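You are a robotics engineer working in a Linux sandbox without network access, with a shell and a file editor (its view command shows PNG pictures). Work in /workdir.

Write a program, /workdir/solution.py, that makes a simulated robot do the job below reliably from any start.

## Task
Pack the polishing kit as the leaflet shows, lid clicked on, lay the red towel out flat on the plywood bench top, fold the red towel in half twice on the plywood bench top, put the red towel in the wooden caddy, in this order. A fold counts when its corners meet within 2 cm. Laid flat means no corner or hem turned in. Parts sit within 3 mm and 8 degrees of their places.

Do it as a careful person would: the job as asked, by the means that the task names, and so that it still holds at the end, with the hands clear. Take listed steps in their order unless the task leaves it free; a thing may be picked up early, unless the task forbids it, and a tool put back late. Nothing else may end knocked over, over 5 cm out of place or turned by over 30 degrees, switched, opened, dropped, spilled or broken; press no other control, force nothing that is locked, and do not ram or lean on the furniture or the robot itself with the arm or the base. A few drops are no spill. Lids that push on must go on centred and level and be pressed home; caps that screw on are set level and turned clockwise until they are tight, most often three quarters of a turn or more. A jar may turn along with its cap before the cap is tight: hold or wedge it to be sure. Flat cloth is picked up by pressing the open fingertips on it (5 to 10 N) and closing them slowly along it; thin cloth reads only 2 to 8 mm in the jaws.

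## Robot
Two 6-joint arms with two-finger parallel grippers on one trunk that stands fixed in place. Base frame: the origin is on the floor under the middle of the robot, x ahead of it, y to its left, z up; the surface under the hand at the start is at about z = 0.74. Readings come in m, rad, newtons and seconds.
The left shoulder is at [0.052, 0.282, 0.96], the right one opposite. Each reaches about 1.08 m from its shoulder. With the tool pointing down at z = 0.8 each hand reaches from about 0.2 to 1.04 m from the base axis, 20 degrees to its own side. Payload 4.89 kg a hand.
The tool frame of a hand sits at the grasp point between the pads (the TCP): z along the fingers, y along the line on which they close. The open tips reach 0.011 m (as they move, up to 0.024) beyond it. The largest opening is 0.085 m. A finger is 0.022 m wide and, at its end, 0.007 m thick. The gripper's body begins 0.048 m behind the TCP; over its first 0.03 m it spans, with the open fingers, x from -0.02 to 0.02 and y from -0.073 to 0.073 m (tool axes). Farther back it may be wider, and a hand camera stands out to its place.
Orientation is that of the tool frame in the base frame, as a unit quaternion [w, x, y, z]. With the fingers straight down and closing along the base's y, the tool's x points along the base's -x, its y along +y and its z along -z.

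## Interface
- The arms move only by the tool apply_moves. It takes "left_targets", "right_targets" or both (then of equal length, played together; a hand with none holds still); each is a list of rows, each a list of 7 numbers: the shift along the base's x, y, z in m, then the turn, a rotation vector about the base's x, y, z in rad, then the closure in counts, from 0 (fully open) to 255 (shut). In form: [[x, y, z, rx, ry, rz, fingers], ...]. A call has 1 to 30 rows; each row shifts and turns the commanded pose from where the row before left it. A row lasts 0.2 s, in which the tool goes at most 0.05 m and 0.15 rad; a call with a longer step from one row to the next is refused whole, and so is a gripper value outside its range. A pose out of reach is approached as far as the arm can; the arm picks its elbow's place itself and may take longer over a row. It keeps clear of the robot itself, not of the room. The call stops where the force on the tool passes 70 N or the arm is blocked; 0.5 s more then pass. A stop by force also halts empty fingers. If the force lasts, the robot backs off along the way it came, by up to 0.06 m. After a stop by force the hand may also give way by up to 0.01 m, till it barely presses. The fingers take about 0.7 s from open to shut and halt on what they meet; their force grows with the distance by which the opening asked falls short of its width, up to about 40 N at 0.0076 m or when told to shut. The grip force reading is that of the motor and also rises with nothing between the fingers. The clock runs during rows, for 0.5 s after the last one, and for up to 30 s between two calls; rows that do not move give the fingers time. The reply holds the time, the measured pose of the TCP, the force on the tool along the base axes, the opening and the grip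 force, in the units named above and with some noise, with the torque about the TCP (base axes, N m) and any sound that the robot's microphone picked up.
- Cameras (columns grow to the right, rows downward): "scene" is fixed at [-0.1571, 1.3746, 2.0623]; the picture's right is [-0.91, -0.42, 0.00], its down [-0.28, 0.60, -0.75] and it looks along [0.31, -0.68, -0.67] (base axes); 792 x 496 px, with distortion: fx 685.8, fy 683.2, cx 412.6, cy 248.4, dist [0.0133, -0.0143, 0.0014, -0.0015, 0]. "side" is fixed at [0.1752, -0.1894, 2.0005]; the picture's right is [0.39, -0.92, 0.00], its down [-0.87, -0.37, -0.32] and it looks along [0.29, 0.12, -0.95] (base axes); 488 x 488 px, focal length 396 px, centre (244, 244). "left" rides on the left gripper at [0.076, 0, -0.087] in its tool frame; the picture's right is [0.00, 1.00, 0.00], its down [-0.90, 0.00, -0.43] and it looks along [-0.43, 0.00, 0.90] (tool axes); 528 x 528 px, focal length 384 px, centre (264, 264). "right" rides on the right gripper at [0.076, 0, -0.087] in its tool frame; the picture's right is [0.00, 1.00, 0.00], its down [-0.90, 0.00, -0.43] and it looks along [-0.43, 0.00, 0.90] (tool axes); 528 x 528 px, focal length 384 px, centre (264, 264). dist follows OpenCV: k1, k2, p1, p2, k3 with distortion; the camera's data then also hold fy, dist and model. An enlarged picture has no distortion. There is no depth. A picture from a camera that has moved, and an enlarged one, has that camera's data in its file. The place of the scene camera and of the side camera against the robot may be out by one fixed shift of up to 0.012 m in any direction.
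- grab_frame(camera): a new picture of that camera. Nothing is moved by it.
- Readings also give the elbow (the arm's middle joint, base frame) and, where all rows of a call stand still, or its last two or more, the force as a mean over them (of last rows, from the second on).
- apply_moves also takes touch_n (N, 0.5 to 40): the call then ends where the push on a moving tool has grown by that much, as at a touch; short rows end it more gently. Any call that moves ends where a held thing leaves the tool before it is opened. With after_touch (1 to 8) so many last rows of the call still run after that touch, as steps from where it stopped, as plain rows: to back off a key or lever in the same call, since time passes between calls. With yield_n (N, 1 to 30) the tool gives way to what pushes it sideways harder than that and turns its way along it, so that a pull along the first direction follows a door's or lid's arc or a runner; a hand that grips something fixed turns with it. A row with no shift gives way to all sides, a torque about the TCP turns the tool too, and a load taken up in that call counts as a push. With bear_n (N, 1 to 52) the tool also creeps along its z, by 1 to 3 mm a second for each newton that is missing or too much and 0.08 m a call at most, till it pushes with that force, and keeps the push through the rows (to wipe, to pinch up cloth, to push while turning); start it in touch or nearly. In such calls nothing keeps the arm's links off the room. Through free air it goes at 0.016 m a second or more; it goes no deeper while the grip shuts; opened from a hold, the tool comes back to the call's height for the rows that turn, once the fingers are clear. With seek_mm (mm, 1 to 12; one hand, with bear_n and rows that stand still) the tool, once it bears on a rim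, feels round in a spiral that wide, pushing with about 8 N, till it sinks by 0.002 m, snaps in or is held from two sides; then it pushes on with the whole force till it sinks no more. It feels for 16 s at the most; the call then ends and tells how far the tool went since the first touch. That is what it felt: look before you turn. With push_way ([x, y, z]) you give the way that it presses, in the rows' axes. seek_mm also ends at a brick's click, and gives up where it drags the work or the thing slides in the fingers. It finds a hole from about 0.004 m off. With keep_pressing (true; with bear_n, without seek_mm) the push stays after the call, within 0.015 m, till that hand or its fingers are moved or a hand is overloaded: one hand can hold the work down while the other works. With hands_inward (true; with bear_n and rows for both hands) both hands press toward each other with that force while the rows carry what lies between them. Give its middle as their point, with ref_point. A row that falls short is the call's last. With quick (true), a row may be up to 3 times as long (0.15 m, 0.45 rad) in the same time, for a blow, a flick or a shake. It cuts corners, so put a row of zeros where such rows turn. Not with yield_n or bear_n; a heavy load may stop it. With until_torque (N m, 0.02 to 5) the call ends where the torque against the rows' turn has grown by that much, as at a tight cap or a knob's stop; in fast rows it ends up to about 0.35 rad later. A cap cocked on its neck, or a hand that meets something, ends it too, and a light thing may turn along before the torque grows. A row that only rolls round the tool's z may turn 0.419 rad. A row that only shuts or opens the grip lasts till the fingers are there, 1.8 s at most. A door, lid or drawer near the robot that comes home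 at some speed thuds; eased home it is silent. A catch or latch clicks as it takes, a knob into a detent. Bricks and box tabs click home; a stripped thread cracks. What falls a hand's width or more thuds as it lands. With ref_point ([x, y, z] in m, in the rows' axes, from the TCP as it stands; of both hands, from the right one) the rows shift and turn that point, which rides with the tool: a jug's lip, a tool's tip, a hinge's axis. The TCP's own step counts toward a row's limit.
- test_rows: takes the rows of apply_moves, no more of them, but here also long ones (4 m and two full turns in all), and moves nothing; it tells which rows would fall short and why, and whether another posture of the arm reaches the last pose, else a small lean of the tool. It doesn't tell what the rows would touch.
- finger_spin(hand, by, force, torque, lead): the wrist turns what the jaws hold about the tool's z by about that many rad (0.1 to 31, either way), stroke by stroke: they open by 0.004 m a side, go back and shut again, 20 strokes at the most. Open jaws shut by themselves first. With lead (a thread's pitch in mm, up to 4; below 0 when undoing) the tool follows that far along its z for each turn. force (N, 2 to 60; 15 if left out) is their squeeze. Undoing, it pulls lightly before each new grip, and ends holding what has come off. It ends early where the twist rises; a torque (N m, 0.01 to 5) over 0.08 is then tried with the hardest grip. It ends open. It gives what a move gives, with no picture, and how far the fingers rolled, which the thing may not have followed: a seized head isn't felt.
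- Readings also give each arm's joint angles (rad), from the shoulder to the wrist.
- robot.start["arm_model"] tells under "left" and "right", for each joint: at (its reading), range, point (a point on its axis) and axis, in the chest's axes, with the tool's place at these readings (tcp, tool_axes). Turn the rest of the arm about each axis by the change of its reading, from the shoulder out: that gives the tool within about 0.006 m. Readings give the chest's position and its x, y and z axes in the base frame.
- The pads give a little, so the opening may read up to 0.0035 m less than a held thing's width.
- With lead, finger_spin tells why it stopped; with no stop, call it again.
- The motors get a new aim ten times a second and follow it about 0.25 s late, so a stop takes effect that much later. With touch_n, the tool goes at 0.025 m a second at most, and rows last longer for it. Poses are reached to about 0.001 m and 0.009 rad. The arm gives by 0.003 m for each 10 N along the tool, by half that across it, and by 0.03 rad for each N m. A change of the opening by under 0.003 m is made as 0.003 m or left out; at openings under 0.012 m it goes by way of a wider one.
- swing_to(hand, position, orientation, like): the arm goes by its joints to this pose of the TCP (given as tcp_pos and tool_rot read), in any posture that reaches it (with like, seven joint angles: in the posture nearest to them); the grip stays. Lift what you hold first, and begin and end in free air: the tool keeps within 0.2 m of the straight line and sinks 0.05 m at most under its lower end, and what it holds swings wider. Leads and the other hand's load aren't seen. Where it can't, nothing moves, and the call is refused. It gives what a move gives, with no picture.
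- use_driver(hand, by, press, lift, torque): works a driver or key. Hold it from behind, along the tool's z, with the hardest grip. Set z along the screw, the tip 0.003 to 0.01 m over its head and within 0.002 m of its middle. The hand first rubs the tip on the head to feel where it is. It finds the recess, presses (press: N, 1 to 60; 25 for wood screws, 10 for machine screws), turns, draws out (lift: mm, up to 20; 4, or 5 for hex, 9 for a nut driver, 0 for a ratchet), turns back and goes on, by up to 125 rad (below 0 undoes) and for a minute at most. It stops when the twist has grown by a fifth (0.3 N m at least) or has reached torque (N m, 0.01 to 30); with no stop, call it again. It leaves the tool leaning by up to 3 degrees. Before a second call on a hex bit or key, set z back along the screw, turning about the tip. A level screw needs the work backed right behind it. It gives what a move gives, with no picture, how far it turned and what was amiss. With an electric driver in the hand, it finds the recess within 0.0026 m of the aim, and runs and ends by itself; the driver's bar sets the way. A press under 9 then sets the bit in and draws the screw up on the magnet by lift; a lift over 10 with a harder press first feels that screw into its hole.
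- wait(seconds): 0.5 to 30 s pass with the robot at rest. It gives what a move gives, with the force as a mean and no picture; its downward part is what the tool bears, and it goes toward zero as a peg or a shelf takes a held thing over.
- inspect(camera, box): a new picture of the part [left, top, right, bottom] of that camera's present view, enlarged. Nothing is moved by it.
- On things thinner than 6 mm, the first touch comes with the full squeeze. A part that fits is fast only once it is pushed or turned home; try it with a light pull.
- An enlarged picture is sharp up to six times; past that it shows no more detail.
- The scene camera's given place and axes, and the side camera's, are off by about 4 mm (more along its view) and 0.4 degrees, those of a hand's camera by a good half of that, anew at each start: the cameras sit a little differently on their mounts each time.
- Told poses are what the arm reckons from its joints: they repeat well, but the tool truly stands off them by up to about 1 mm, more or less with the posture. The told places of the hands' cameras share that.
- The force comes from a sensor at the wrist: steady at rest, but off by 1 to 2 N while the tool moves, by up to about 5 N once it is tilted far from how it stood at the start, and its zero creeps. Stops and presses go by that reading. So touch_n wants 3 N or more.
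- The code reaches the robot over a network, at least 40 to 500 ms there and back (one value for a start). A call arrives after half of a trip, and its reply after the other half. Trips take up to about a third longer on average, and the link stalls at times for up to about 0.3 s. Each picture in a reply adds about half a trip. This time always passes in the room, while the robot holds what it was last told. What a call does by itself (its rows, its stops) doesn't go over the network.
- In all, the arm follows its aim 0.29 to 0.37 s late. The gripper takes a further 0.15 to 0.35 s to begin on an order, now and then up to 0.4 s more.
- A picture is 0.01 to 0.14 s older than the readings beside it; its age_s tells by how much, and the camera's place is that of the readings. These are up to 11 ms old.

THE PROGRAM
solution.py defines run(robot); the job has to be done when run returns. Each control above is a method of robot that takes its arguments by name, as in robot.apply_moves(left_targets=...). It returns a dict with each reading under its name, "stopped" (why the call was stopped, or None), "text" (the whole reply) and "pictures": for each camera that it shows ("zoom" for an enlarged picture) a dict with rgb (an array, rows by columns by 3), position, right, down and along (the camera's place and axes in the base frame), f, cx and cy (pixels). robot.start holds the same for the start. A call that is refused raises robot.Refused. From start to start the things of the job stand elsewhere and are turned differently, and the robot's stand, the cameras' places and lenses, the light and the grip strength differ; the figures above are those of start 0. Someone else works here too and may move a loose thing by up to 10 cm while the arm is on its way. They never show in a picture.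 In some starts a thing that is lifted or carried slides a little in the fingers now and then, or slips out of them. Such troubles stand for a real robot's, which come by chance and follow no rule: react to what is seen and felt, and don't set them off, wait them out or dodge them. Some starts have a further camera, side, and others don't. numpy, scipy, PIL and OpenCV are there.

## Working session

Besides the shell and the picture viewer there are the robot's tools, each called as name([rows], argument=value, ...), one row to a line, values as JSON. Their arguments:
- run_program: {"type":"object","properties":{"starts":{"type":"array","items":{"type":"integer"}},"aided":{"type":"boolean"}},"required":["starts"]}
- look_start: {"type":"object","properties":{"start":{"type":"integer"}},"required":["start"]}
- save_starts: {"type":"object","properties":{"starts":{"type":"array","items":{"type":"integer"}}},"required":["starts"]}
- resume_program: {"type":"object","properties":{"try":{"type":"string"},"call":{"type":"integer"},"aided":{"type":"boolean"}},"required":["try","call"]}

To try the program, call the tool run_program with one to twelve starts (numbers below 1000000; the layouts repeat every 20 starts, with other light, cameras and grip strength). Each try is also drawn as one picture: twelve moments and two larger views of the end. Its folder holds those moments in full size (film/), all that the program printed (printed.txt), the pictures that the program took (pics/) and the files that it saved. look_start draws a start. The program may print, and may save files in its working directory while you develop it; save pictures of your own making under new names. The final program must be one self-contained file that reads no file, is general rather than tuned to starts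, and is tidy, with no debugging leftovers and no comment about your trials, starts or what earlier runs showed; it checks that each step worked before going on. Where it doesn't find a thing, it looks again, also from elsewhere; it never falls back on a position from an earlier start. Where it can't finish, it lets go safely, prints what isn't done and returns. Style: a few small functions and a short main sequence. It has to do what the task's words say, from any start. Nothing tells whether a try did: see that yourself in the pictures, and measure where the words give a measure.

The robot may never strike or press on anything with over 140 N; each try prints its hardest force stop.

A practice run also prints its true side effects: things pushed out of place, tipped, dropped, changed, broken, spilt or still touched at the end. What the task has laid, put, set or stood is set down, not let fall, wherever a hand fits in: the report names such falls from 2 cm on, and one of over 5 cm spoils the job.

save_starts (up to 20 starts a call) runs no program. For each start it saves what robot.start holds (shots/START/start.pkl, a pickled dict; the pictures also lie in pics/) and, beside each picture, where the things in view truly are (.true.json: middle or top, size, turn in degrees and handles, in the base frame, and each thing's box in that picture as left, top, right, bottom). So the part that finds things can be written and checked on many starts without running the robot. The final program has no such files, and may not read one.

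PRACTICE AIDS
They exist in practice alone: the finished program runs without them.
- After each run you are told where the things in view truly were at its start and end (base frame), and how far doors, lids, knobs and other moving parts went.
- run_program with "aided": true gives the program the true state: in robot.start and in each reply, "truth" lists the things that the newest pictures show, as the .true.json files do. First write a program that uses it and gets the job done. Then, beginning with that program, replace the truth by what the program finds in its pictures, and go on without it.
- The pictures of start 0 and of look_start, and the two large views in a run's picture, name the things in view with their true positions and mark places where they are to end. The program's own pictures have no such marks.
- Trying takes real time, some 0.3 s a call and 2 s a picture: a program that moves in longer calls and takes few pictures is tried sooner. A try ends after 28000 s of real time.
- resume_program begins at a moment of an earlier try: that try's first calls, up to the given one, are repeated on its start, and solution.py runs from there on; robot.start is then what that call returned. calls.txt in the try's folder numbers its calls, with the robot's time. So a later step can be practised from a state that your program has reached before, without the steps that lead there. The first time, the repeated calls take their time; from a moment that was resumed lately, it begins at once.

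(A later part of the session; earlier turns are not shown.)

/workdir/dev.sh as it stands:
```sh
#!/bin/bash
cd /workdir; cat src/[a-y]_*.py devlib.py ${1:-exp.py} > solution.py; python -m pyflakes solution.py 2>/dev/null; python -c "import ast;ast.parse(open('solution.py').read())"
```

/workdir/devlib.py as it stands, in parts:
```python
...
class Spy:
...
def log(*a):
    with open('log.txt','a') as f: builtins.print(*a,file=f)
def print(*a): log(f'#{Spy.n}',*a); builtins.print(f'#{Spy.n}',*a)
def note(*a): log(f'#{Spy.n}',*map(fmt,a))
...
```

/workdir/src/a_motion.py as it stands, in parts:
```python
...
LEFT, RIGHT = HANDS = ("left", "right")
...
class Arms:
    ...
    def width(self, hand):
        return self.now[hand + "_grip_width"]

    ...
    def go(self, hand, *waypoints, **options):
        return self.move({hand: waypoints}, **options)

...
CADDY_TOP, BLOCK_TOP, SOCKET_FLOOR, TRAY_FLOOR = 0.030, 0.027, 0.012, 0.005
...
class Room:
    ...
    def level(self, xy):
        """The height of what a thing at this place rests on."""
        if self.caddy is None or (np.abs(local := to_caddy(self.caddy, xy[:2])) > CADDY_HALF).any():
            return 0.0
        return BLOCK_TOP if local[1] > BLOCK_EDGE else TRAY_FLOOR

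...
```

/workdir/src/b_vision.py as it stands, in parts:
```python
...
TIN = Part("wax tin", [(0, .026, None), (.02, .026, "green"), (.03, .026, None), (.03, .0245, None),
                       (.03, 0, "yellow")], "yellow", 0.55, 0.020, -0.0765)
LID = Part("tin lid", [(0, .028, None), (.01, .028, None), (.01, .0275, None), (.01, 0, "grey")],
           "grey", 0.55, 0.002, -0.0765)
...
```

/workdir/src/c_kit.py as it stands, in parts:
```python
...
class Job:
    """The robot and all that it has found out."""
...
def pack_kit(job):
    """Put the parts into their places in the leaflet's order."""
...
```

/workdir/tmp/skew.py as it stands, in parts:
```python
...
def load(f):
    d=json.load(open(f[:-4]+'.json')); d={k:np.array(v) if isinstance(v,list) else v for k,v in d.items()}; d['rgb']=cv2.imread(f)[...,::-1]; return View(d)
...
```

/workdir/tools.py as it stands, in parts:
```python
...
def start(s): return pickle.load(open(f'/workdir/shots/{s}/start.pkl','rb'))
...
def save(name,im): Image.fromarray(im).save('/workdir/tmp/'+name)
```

View /workdir/tmp/sheet.png

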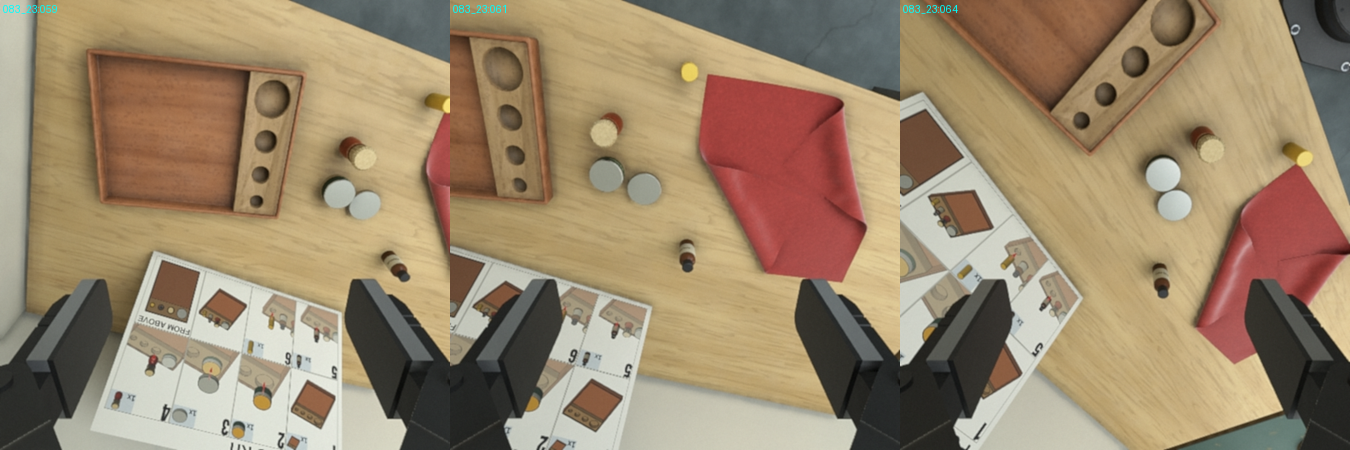

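```bash
cd /workdir; python - <<'E'
import glob,re,collections
n=0; C=collections.Counter(); per=collections.Counter()
for r in sorted(glob.glob('runs/0*')):
    k=int(r[5:8])
    if k not in (54,70,74,75,82,83) and not 44<=k<=69: continue
    try: t=open(r+'/printed.txt').read()
    except: continue
    c=open(r+'/calls.txt').read().count('\n')
    if k not in (54,70,74,75,82,83) and not (c>200 and 'track wax tin' in (open(r+'/log.txt').read() if glob.glob(r+'/log.txt') else '')): continue
    n+=1; m=[x for x in re.findall(r'Trying again: (.*)',t) if 'cannot see' not in x and 'towel' not in x]
    C.update(m); per[sum('slipped' in x for x in m)]+=1
print(n,per); [print(v,k) for k,v in C.most_common()]
E
ls *.py tmp/*.py | tr '\n' ' '
```

```text
72 Counter({0: 65, 1: 5, 3: 1, 2: 1})
12 
5 the hem does not lie flat between the fingers
4 the tin lid is not where it was
4 end
4 the wax tin slipped out
3 the brush has slid in the fingers
3 the tin lid slipped out
3 the wax stick slipped out
2 the brush is not between the fingers
2 the brush has moved
2 the wax tin is not where it was
2 the phial does not go in
2 the brush is not where it was
1 the wax tin has moved
1 the caddy has moved
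1 the wax tin is not between the fingers
1 the way down to the wax tin is blocked
devlib.py exp.py exp2.py exp3.py exp_drop.py exp_fold.py exp_pinch.py exp_stow.py grid.py lib0.py pick.py sh_log.py sheet.py sheets.py solution.py tmp/ba.py tmp/br.py tmp/br2.py tmp/br3.py tmp/br4.py tmp/br5.py tmp/br6.py tmp/cad.py tmp/cad2.py tmp/chk.py tmp/chk2.py tmp/chk3.py tmp/cls.py tmp/col.py tmp/cr.py tmp/cyc.py tmp/d_towel_043.py tmp/e1.py tmp/e2.py tmp/e3.py tmp/e4.py tmp/e5.py tmp/e6.py tmp/e7.py tmp/e8.py tmp/e_fold_036.py tmp/e_fold_043.py tmp/ed.py tmp/ends.py tmp/fake.py tmp/ff.py tmp/flat.py tmp/flop.py tmp/fs.py tmp/fs2.py tmp/l.py tmp/last.py tmp/lay.py tmp/ly.py tmp/near.py tmp/pl.py tmp/prof.py tmp/seq.py tmp/skew.py tmp/sol034.py tmp/su.py tmp/sv.py tmp/t.py tmp/t1.py tmp/t2.py tmp/t3.py tmp/t4.py tmp/t5.py tmp/t6.py tmp/t65.py tmp/t7.py tmp/t8.py tmp/t9.py tmp/tk.py tools.py vis.py 
```

```bash
cd /workdir; cat exp_drop.py
```

```text
real_carry=carry; DROPPED=set()
def carry(job,goal):
    part=job.grip.part
    if part in DROPPED: return real_carry(job,goal)
    DROPPED.add(part); arms=job.arms; go=arms.go
    def cut(hand,*w,**o):
        k=int(RNG.integers(1,len(w))); last=w[k-1].copy()
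        if part.height>0.04: last[4]+=RNG.choice([-0.4,0.45]); last[2]+=0.012
        else: last[2]+=0.008
        go(hand,*w[:k-1],last,**o); arms.jaws([RIGHT],arms.width(RIGHT)+0.02,rows=2); job.grip=None
        note('DROP',part,k,len(w)); return False
    arms.go=cut
    try: real_carry(job,goal)
    finally: del arms.go
def begin(job): pass
def run(robot):
    global RNG
    RNG=np.random.default_rng(int(robot.start['right_tcp_pos'][0]*1e4)+int(robot.start['pictures']['right']['rgb'].sum()))
    job=Job(Spy(robot))
    try: pack_kit(job)
    except Trouble as t: print('FAILED',t)
```

```bash
cd /workdir; cat > exp_drop.py <<'E'
real_carry=carry; DROPPED=[]
def carry(job,goal):
    part=job.grip.part
    if DROPPED.count(part)>=(2 if part in (TIN,LID) else 1) or job.room.level(goal)<BLOCK_TOP: return real_carry(job,goal)
    DROPPED.append(part); arms=job.arms; go=arms.go
    def cut(hand,*w,**o):
        k=int(RNG.integers(2,len(w))); w=w[:k+2]; wd=arms.asked[RIGHT]; op=arms.width(RIGHT)+0.008
        go(hand,*w,step=o['step'],width=[wd if i<k-2 else op for i in range(len(w))],rest=2); job.grip=None
        note('DROP',part,k,len(w)); return False
    arms.go=cut
    try: real_carry(job,goal)
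    finally: del arms.go
def begin(job): pass
SEEN=[]
def print(*a):
    log(f'#{Spy.n}',*a); SEEN.append(str(a[-1]))
    if SEEN[-3:]==SEEN[-1:]*3 or len(SEEN)>16: raise SystemError
def run(robot):
    global RNG
    RNG=np.random.default_rng(int(robot.start['right_tcp_pos'][0]*1e4)+int(robot.start['pictures']['right']['rgb'].sum()))
    job=Job(Spy(robot))
    try: pack_kit(job); builtins.print('OK',[s for s in SEEN if 'slipped' not in s])
    except (Trouble,SystemError) as t: builtins.print('FAILED',Spy.n,[s for s in SEEN if 'slipped' not in s])
E
./dev.sh exp_drop.py
```

```text
(no output)
```

run_program(starts=[20,21,22,24,25,27,28,31,34,37], aided=true)

```text
start 20: the program ran to its end; ended at 678 s after 318 calls; force stops 0; side effects: none; picture: runs/084_start20/film.png
truly, at the start (base frame, m): wooden caddy middle [0.595, -0.324, 0.755], turned -96.0 degrees; wax tin middle [0.707, -0.134, 0.755], turned -45.0 degrees; round waxing brush middle [0.563, -0.15, 0.776], turned -95.0 degrees; phial of polish middle [0.395, -0.145, 0.776], turned -18.0 degrees; carnauba stick middle [0.437, -0.082, 0.765], turned 133.0 degrees; tin lid middle [0.604, -0.01, 0.745], turned 83.0 degrees; red towel middle [0.523, 0.196, 0.744], its own corners [[0.484, 0.167, 0.742], [0.386, 0.011, 0.741], [0.522, 0.238, 0.742], [0.672, 0.373, 0.741]], 68% lying open; plywood bench top top [0.69, 0.015, 0.74], turned -90.0 degrees; wooden caddy top [0.559, -0.32, 0.745], turned -96.0 degrees; leaflet middle [0.907, -0.102, 0.873], turned -88.0 degrees
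truly, at the end (base frame, m): wooden caddy middle [0.595, -0.324, 0.755], turned -96.0 degrees; wax tin middle [0.715, -0.26, 0.767], turned -113.0 degrees; round waxing brush middle [0.708, -0.322, 0.788], turned -129.0 degrees; phial of polish middle [0.702, -0.377, 0.788], turned 95.0 degrees; carnauba stick middle [0.696, -0.424, 0.777], turned 68.0 degrees; tin lid middle [0.715, -0.26, 0.779], turned 74.0 degrees; red towel middle [0.523, 0.196, 0.744], its own corners [[0.484, 0.167, 0.742], [0.386, 0.011, 0.741], [0.522, 0.238, 0.742], [0.672, 0.373, 0.741]], 68% lying open; plywood bench top top [0.69, 0.015, 0.74], turned -90.0 degrees; wooden caddy top [0.558, -0.32, 0.745], turned -96.0 degrees; leaflet middle [0.907, -0.102, 0.873], turned -88.0 degrees
OK ['the tin lid is not where it was']

start 21: the program ran to its end; ended at 131 s after 59 calls; force stops 0; side effects: none; picture: runs/084_start21/film.png
truly, at the start (base frame, m): wooden caddy middle [0.749, -0.358, 0.755], turned -2.0 degrees; wax tin middle [0.777, -0.127, 0.755], turned -88.0 degrees; round waxing brush middle [0.739, -0.043, 0.776], turned 24.0 degrees; phial of polish middle [0.56, -0.261, 0.776], turned -47.0 degrees; carnauba stick middle [0.521, -0.15, 0.765], turned 50.0 degrees; tin lid middle [0.668, -0.132, 0.745], turned -139.0 degrees; red towel middle [0.634, 0.195, 0.744], its own corners [[0.594, 0.166, 0.742], [0.493, 0.013, 0.741], [0.634, 0.237, 0.742], [0.787, 0.369, 0.741]], 68% lying open; plywood bench top top [0.79, -0.035, 0.74], turned -90.0 degrees; wooden caddy top [0.748, -0.395, 0.745], turned -2.0 degrees
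truly, at the end (base frame, m): wooden caddy middle [0.749, -0.358, 0.755], turned -2.0 degrees; wax tin middle [0.696, -0.094, 0.755], turned 130.0 degrees; round waxing brush middle [0.739, -0.043, 0.776], turned 24.0 degrees; phial of polish middle [0.56, -0.261, 0.776], turned -47.0 degrees; carnauba stick middle [0.521, -0.15, 0.765], turned 50.0 degrees; tin lid middle [0.636, -0.108, 0.745], turned -132.0 degrees; red towel middle [0.634, 0.195, 0.744], its own corners [[0.594, 0.166, 0.742], [0.493, 0.013, 0.741], [0.634, 0.237, 0.742], [0.787, 0.369, 0.741]], 68% lying open; plywood bench top top [0.79, -0.035, 0.74], turned -90.0 degrees; wooden caddy top [0.748, -0.395, 0.745], turned -2.0 degrees
FAILED 59 ['cannot see the wax tin', 'cannot see the wax tin', 'cannot see the wax tin']

start 22: the program ran to its end; ended at 365 s after 192 calls; force stops 0; side effects: kit caddy is still touched; picture: runs/084_start22/film.png
truly, at the start (base frame, m): wooden caddy middle [0.619, -0.336, 0.755], turned 6.0 degrees; wax tin middle [0.819, 0.041, 0.755], turned 124.0 degrees; round waxing brush middle [0.794, -0.154, 0.776], turned 0.0 degrees; phial of polish middle [0.518, -0.114, 0.776], turned -86.0 degrees; carnauba stick middle [0.698, 0.013, 0.765], turned -165.0 degrees; tin lid middle [0.837, -0.061, 0.745], turned -80.0 degrees; red towel middle [0.689, 0.226, 0.744], its own corners [[0.65, 0.197, 0.742], [0.552, 0.041, 0.741], [0.688, 0.268, 0.742], [0.838, 0.403, 0.741]], 68% lying open; plywood bench top top [0.79, 0.015, 0.74], turned -90.0 degrees; wooden caddy top [0.623, -0.373, 0.745], turned 6.0 degrees
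truly, at the end (base frame, m): wooden caddy middle [0.619, -0.336, 0.755], turned 6.0 degrees; wax tin middle [0.531, -0.232, 0.767], turned -174.0 degrees; round waxing brush middle [0.794, -0.154, 0.776], turned 0.0 degrees; phial of polish middle [0.518, -0.114, 0.776], turned -86.0 degrees; carnauba stick middle [0.698, 0.013, 0.765], turned -165.0 degrees; tin lid middle [0.603, -0.172, 0.766], turned -91.0 degrees; red towel middle [0.689, 0.226, 0.744], its own corners [[0.65, 0.197, 0.742], [0.552, 0.041, 0.741], [0.688, 0.268, 0.742], [0.838, 0.403, 0.741]], 68% lying open; plywood bench top top [0.79, 0.015, 0.74], turned -90.0 degrees; wooden caddy top [0.623, -0.373, 0.745], turned 6.0 degrees; leaflet middle [1.008, -0.115, 0.873], turned -94.0 degrees
FAILED 192 ['the tin lid is not where it was', 'the way down to the tin lid is blocked', 'the tin lid is not where it was', 'the tin lid is not where it was', 'the way down to the tin lid is blocked', 'the tin lid is not where it was', 'the way down to the tin lid is blocked', 'the way down to the tin lid is blocked', 'the way down to the tin lid is blocked']

start 24: the program ran to its end; ended at 281 s after 131 calls; force stops 0; side effects: kit tin is still touched; picture: runs/084_start24/film.png
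truly, at the start (base frame, m): wooden caddy middle [0.716, -0.373, 0.755], turned -19.0 degrees; wax tin middle [0.83, 0.025, 0.755], turned 1.0 degrees; round waxing brush middle [0.836, -0.128, 0.776], turned 125.0 degrees; phial of polish middle [0.553, -0.058, 0.776], turned 73.0 degrees; carnauba stick middle [0.531, -0.13, 0.765], turned -7.0 degrees; tin lid middle [0.749, -0.127, 0.745], turned -69.0 degrees; red towel middle [0.682, 0.221, 0.744], its own corners [[0.639, 0.197, 0.742], [0.52, 0.057, 0.741], [0.687, 0.262, 0.742], [0.854, 0.375, 0.741]], 68% lying open; plywood bench top top [0.84, 0.015, 0.74], turned -90.0 degrees; wooden caddy top [0.704, -0.408, 0.745], turned -19.0 degrees
truly, at the end (base frame, m): wooden caddy middle [0.713, -0.384, 0.755], turned -17.0 degrees; wax tin middle [0.67, -0.254, 0.773], turned -48.0 degrees; round waxing brush middle [0.836, -0.128, 0.776], turned 125.0 degrees; phial of polish middle [0.553, -0.058, 0.776], turned 73.0 degrees; carnauba stick middle [0.531, -0.13, 0.765], turned -7.0 degrees; tin lid middle [0.749, -0.129, 0.745], turned -68.0 degrees; red towel middle [0.682, 0.221, 0.744], its own corners [[0.639, 0.197, 0.742], [0.52, 0.057, 0.741], [0.687, 0.262, 0.742], [0.854, 0.375, 0.741]], 68% lying open; plywood bench top top [0.84, 0.015, 0.74], turned -90.0 degrees; wooden caddy top [0.702, -0.419, 0.745], turned -17.0 degrees; leaflet middle [1.053, -0.139, 0.873], turned -89.0 degrees
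FAILED 131 ['the wax tin does not sit in its place', 'the wax tin is not in the hand', 'the wax tin is not in the hand', 'the wax tin is not in the hand']

start 25: the program ran to its end; ended at 171 s after 78 calls; force stops 0; side effects: none; picture: runs/084_start25/film.png
truly, at the start (base frame, m): wooden caddy middle [0.76, -0.482, 0.755], turned 88.0 degrees; wax tin middle [0.897, -0.293, 0.755], turned 104.0 degrees; round waxing brush middle [0.717, -0.243, 0.776], turned -179.0 degrees; phial of polish middle [0.826, -0.101, 0.776], turned -154.0 degrees; carnauba stick middle [0.705, -0.17, 0.765], turned -142.0 degrees; tin lid middle [0.85, -0.202, 0.745], turned -47.0 degrees; red towel middle [0.768, 0.095, 0.744], its own corners [[0.722, 0.076, 0.742], [0.589, -0.051, 0.741], [0.777, 0.136, 0.742], [0.955, 0.231, 0.741]], 68% lying open; plywood bench top top [0.89, -0.135, 0.74], turned -90.0 degrees; wooden caddy top [0.797, -0.484, 0.745], turned 88.0 degrees
truly, at the end (base frame, m): wooden caddy middle [0.76, -0.482, 0.755], turned 88.0 degrees; wax tin middle [0.77, -0.546, 0.76], turned 126.0 degrees; round waxing brush middle [0.717, -0.243, 0.776], turned -179.0 degrees; phial of polish middle [0.826, -0.101, 0.776], turned -154.0 degrees; carnauba stick middle [0.705, -0.17, 0.765], turned -142.0 degrees; tin lid middle [0.85, -0.202, 0.745], turned -47.0 degrees; red towel middle [0.768, 0.095, 0.744], its own corners [[0.722, 0.076, 0.742], [0.589, -0.051, 0.741], [0.777, 0.136, 0.742], [0.955, 0.231, 0.741]], 68% lying open; plywood bench top top [0.89, -0.135, 0.74], turned -90.0 degrees; wooden caddy top [0.797, -0.483, 0.745], turned 88.0 degrees
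FAILED 78 ['cannot see the wax tin', 'cannot see the wax tin', 'cannot see the wax tin']

start 27: the program ran to its end; ended at 696 s after 307 calls; force stops 0; side effects: none; picture: runs/084_start27/film.png
truly, at the start (base frame, m): wooden caddy middle [0.691, -0.268, 0.755], turned -91.0 degrees; wax tin middle [0.771, -0.012, 0.755], turned 172.0 degrees; round waxing brush middle [0.864, -0.079, 0.776], turned -67.0 degrees; phial of polish middle [0.599, -0.038, 0.776], turned 176.0 degrees; carnauba stick middle [0.666, -0.062, 0.765], turned 42.0 degrees; tin lid middle [0.766, -0.098, 0.745], turned 88.0 degrees; red towel middle [0.695, 0.205, 0.744], its own corners [[0.653, 0.179, 0.742], [0.539, 0.035, 0.741], [0.698, 0.246, 0.742], [0.861, 0.365, 0.741]], 68% lying open; plywood bench top top [0.84, 0.015, 0.74], turned -90.0 degrees; wooden caddy top [0.654, -0.268, 0.745], turned -91.0 degrees
truly, at the end (base frame, m): wooden caddy middle [0.69, -0.269, 0.755], turned -91.0 degrees; wax tin middle [0.804, -0.194, 0.767], turned 154.0 degrees; round waxing brush middle [0.802, -0.258, 0.788], turned -49.0 degrees; phial of polish middle [0.801, -0.312, 0.788], turned 87.0 degrees; carnauba stick middle [0.8, -0.36, 0.777], turned -98.0 degrees; tin lid middle [0.804, -0.194, 0.779], turned -13.0 degrees; red towel middle [0.695, 0.205, 0.744], its own corners [[0.653, 0.179, 0.742], [0.539, 0.035, 0.741], [0.698, 0.246, 0.742], [0.861, 0.365, 0.741]], 68% lying open; plywood bench top top [0.84, 0.015, 0.74], turned -90.0 degrees; wooden caddy top [0.653, -0.268, 0.745], turned -91.0 degrees; leaflet middle [1.058, -0.077, 0.873], turned -92.0 degrees
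OK ['the wax tin is not where it was']

start 28: the program ran to its end; ended at 146 s after 75 calls; force stops 0; side effects: none; picture: runs/084_start28/film.png
truly, at the start (base frame, m): wooden caddy middle [0.721, -0.292, 0.755], turned 104.0 degrees; wax tin middle [0.878, -0.03, 0.755], turned -172.0 degrees; round waxing brush middle [0.534, -0.042, 0.776], turned -161.0 degrees; phial of polish middle [0.717, 0.006, 0.776], turned 72.0 degrees; carnauba stick middle [0.634, -0.023, 0.765], turned -69.0 degrees; tin lid middle [0.731, -0.092, 0.745], turned 98.0 degrees; red towel middle [0.719, 0.257, 0.744], its own corners [[0.676, 0.234, 0.742], [0.555, 0.096, 0.741], [0.725, 0.299, 0.742], [0.893, 0.409, 0.741]], 67% lying open; plywood bench top top [0.84, 0.015, 0.74], turned -90.0 degrees; wooden caddy top [0.757, -0.283, 0.745], turned 104.0 degrees
truly, at the end (base frame, m): wooden caddy middle [0.721, -0.292, 0.755], turned 104.0 degrees; wax tin middle [0.706, -0.355, 0.771], turned -77.0 degrees; round waxing brush middle [0.534, -0.042, 0.776], turned -161.0 degrees; phial of polish middle [0.717, 0.006, 0.776], turned 72.0 degrees; carnauba stick middle [0.634, -0.023, 0.765], turned -69.0 degrees; tin lid middle [0.731, -0.092, 0.745], turned 98.0 degrees; red towel middle [0.719, 0.257, 0.744], its own corners [[0.676, 0.234, 0.742], [0.555, 0.096, 0.741], [0.725, 0.299, 0.742], [0.893, 0.409, 0.741]], 67% lying open; plywood bench top top [0.84, 0.015, 0.74], turned -90.0 degrees; wooden caddy top [0.757, -0.283, 0.745], turned 104.0 degrees
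FAILED 75 ['cannot see the wax tin', 'cannot see the wax tin', 'cannot see the wax tin']

start 31: the program ran to its end; ended at 300 s after 135 calls; force stops 0; side effects: none; picture: runs/084_start31/film.png
truly, at the start (base frame, m): wooden caddy middle [0.684, -0.364, 0.755], turned -31.0 degrees; wax tin middle [0.761, -0.022, 0.755], turned -90.0 degrees; round waxing brush middle [0.59, -0.05, 0.776], turned 129.0 degrees; phial of polish middle [0.5, -0.086, 0.776], turned -31.0 degrees; carnauba stick middle [0.521, -0.033, 0.765], turned -73.0 degrees; tin lid middle [0.789, -0.107, 0.745], turned 138.0 degrees; red towel middle [0.668, 0.239, 0.744], its own corners [[0.622, 0.222, 0.742], [0.485, 0.099, 0.741], [0.678, 0.28, 0.742], [0.859, 0.37, 0.741]], 68% lying open; plywood bench top top [0.79, 0.015, 0.74], turned -90.0 degrees; wooden caddy top [0.665, -0.396, 0.745], turned -31.0 degrees
truly, at the end (base frame, m): wooden caddy middle [0.679, -0.363, 0.755], turned -33.0 degrees; wax tin middle [0.675, -0.228, 0.767], turned -84.0 degrees; round waxing brush middle [0.59, -0.05, 0.776], turned 129.0 degrees; phial of polish middle [0.5, -0.086, 0.776], turned -31.0 degrees; carnauba stick middle [0.521, -0.033, 0.765], turned -73.0 degrees; tin lid middle [0.712, -0.189, 0.766], turned 135.0 degrees; red towel middle [0.668, 0.239, 0.744], its own corners [[0.622, 0.222, 0.742], [0.485, 0.099, 0.741], [0.678, 0.28, 0.742], [0.859, 0.37, 0.741]], 68% lying open; plywood bench top top [0.79, 0.015, 0.74], turned -90.0 degrees; wooden caddy top [0.659, -0.394, 0.745], turned -33.0 degrees
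FAILED 135 ['cannot see the tin lid', 'cannot see the tin lid', 'cannot see the tin lid']

start 34: the program ran to its end; ended at 604 s after 318 calls; force stops 0; side effects: none; picture: runs/084_start34/film.png
truly, at the start (base frame, m): wooden caddy middle [0.575, -0.339, 0.755], turned -116.0 degrees; wax tin middle [0.695, -0.104, 0.755], turned 71.0 degrees; round waxing brush middle [0.612, 0.009, 0.776], turned -165.0 degrees; phial of polish middle [0.433, -0.056, 0.776], turned 111.0 degrees; carnauba stick middle [0.387, 0.111, 0.765], turned 179.0 degrees; tin lid middle [0.568, -0.09, 0.745], turned -49.0 degrees; red towel middle [0.577, 0.262, 0.744], its own corners [[0.532, 0.242, 0.742], [0.403, 0.112, 0.741], [0.586, 0.303, 0.742], [0.761, 0.402, 0.741]], 68% lying open; plywood bench top top [0.69, 0.015, 0.74], turned -90.0 degrees; wooden caddy top [0.542, -0.323, 0.745], turned -116.0 degrees; leaflet middle [0.893, -0.034, 0.873], turned -91.0 degrees
truly, at the end (base frame, m): wooden caddy middle [0.574, -0.339, 0.755], turned -116.0 degrees; wax tin middle [0.708, -0.319, 0.767], turned 53.0 degrees; round waxing brush middle [0.68, -0.376, 0.788], turned -145.0 degrees; phial of polish middle [0.656, -0.426, 0.788], turned -60.0 degrees; carnauba stick middle [0.635, -0.469, 0.777], turned -7.0 degrees; tin lid middle [0.708, -0.319, 0.779], turned -102.0 degrees; red towel middle [0.577, 0.262, 0.744], its own corners [[0.532, 0.242, 0.742], [0.403, 0.112, 0.741], [0.586, 0.303, 0.742], [0.761, 0.402, 0.741]], 68% lying open; plywood bench top top [0.69, 0.015, 0.74], turned -90.0 degrees; wooden caddy top [0.541, -0.323, 0.745], turned -116.0 degrees
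OK ['the tin lid is not where it was']

start 37: the program ran to its end; ended at 230 s after 130 calls; force stops 0; side effects: none; picture: runs/084_start37/film.png
truly, at the start (base frame, m): wooden caddy middle [0.683, -0.376, 0.755], turned 18.0 degrees; wax tin middle [0.778, -0.049, 0.755], turned -3.0 degrees; round waxing brush middle [0.584, -0.07, 0.776], turned -38.0 degrees; phial of polish middle [0.485, -0.049, 0.776], turned -170.0 degrees; carnauba stick middle [0.6, -0.148, 0.765], turned -24.0 degrees; tin lid middle [0.693, -0.005, 0.745], turned 99.0 degrees; red towel middle [0.629, 0.244, 0.744], its own corners [[0.595, 0.209, 0.742], [0.524, 0.039, 0.741], [0.621, 0.285, 0.742], [0.746, 0.443, 0.741]], 68% lying open; plywood bench top top [0.79, 0.015, 0.74], turned -90.0 degrees; wooden caddy top [0.694, -0.411, 0.745], turned 18.0 degrees
truly, at the end (base frame, m): wooden caddy middle [0.682, -0.376, 0.755], turned 18.0 degrees; wax tin middle [0.574, -0.293, 0.767], turned 39.0 degrees; round waxing brush middle [0.584, -0.07, 0.776], turned -38.0 degrees; phial of polish middle [0.485, -0.049, 0.776], turned -170.0 degrees; carnauba stick middle [0.6, -0.148, 0.765], turned -24.0 degrees; tin lid middle [0.656, -0.222, 0.775], turned 99.0 degrees; red towel middle [0.629, 0.244, 0.744], its own corners [[0.595, 0.209, 0.742], [0.524, 0.039, 0.741], [0.621, 0.285, 0.742], [0.746, 0.443, 0.741]], 68% lying open; plywood bench top top [0.79, 0.015, 0.74], turned -90.0 degrees; wooden caddy top [0.694, -0.411, 0.745], turned 18.0 degrees; leaflet middle [1.02, -0.098, 0.873], turned -91.0 degrees
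FAILED 130 ['the tin lid is not where it was', 'the tin lid is not where it was', 'the tin lid is not where it was']
```

```bash
cd /workdir; for s in 21 22 24 25 28 31 37; do echo $s $(grep "DROP" runs/084_start$s/log.txt | tr '\n' ' '); done; cat > tmp/fin.py <<'E'
import sys,glob,json,numpy as np
from PIL import Image,ImageDraw
# run start:x:y ... -> best far and near crops of the last pictures around a point
run=sys.argv[1]; it=sys.argv[2:]; sz=240
W=Image.new('RGB',(sz*len(it),sz*2))
for i,a in enumerate(it):
    s,x,y=a.split(':'); p=np.array([float(x),float(y),0.77]); got=[]
    for f in sorted(glob.glob(f'/workdir/runs/{run}_start{s}/pics/*right.png'))[-6:]:
        c=json.load(open(f[:-4]+'.json')); d=p-c['position']; z=d@c['along']; u=c['cx']+c['f']*(d@c['right'])/z; v=c['cy']+c['f']*(d@c['down'])/z
        if 40<u<490 and 30<v<400: got.append((z,f,u,v,0.075*c['f']/z))
    got.sort()
    for j,g in enumerate([got[0],got[-1]] if got else []):
        z,f,u,v,h=g; im=Image.open(f).convert('RGB').crop((int(u-h),int(v-h),int(u+h),int(v+h))).resize((sz,sz),Image.LANCZOS); ImageDraw.Draw(im).text((3,3),s+':'+f[-13:-10],fill=(0,255,255)); W.paste(im,(i*sz,j*sz))
W.save('/workdir/tmp/sheet.png')
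E
python tmp/fin.py 084 21:0.696:-0.094 22:0.603:-0.172 24:0.67:-0.254 25:0.77:-0.546 28:0.706:-0.355 31:0.712:-0.189 37:0.656:-0.222
```

```text
21 #23 DROP wax tin 10 12
22 #22 DROP wax tin 19 21 #38 DROP wax tin 4 6 #82 DROP tin lid 21 23
24 #26 DROP wax tin 16 18 #50 DROP wax tin 4 6
25 #25 DROP wax tin 23 25 #42 DROP wax tin 8 10
28 #23 DROP wax tin 23 25 #39 DROP wax tin 10 12
31 #22 DROP wax tin 6 8 #40 DROP wax tin 5 7 #83 DROP tin lid 9 11 #99 DROP tin lid 10 12
37 #22 DROP wax tin 15 17 #41 DROP wax tin 10 12 #100 DROP tin lid 18 20
```

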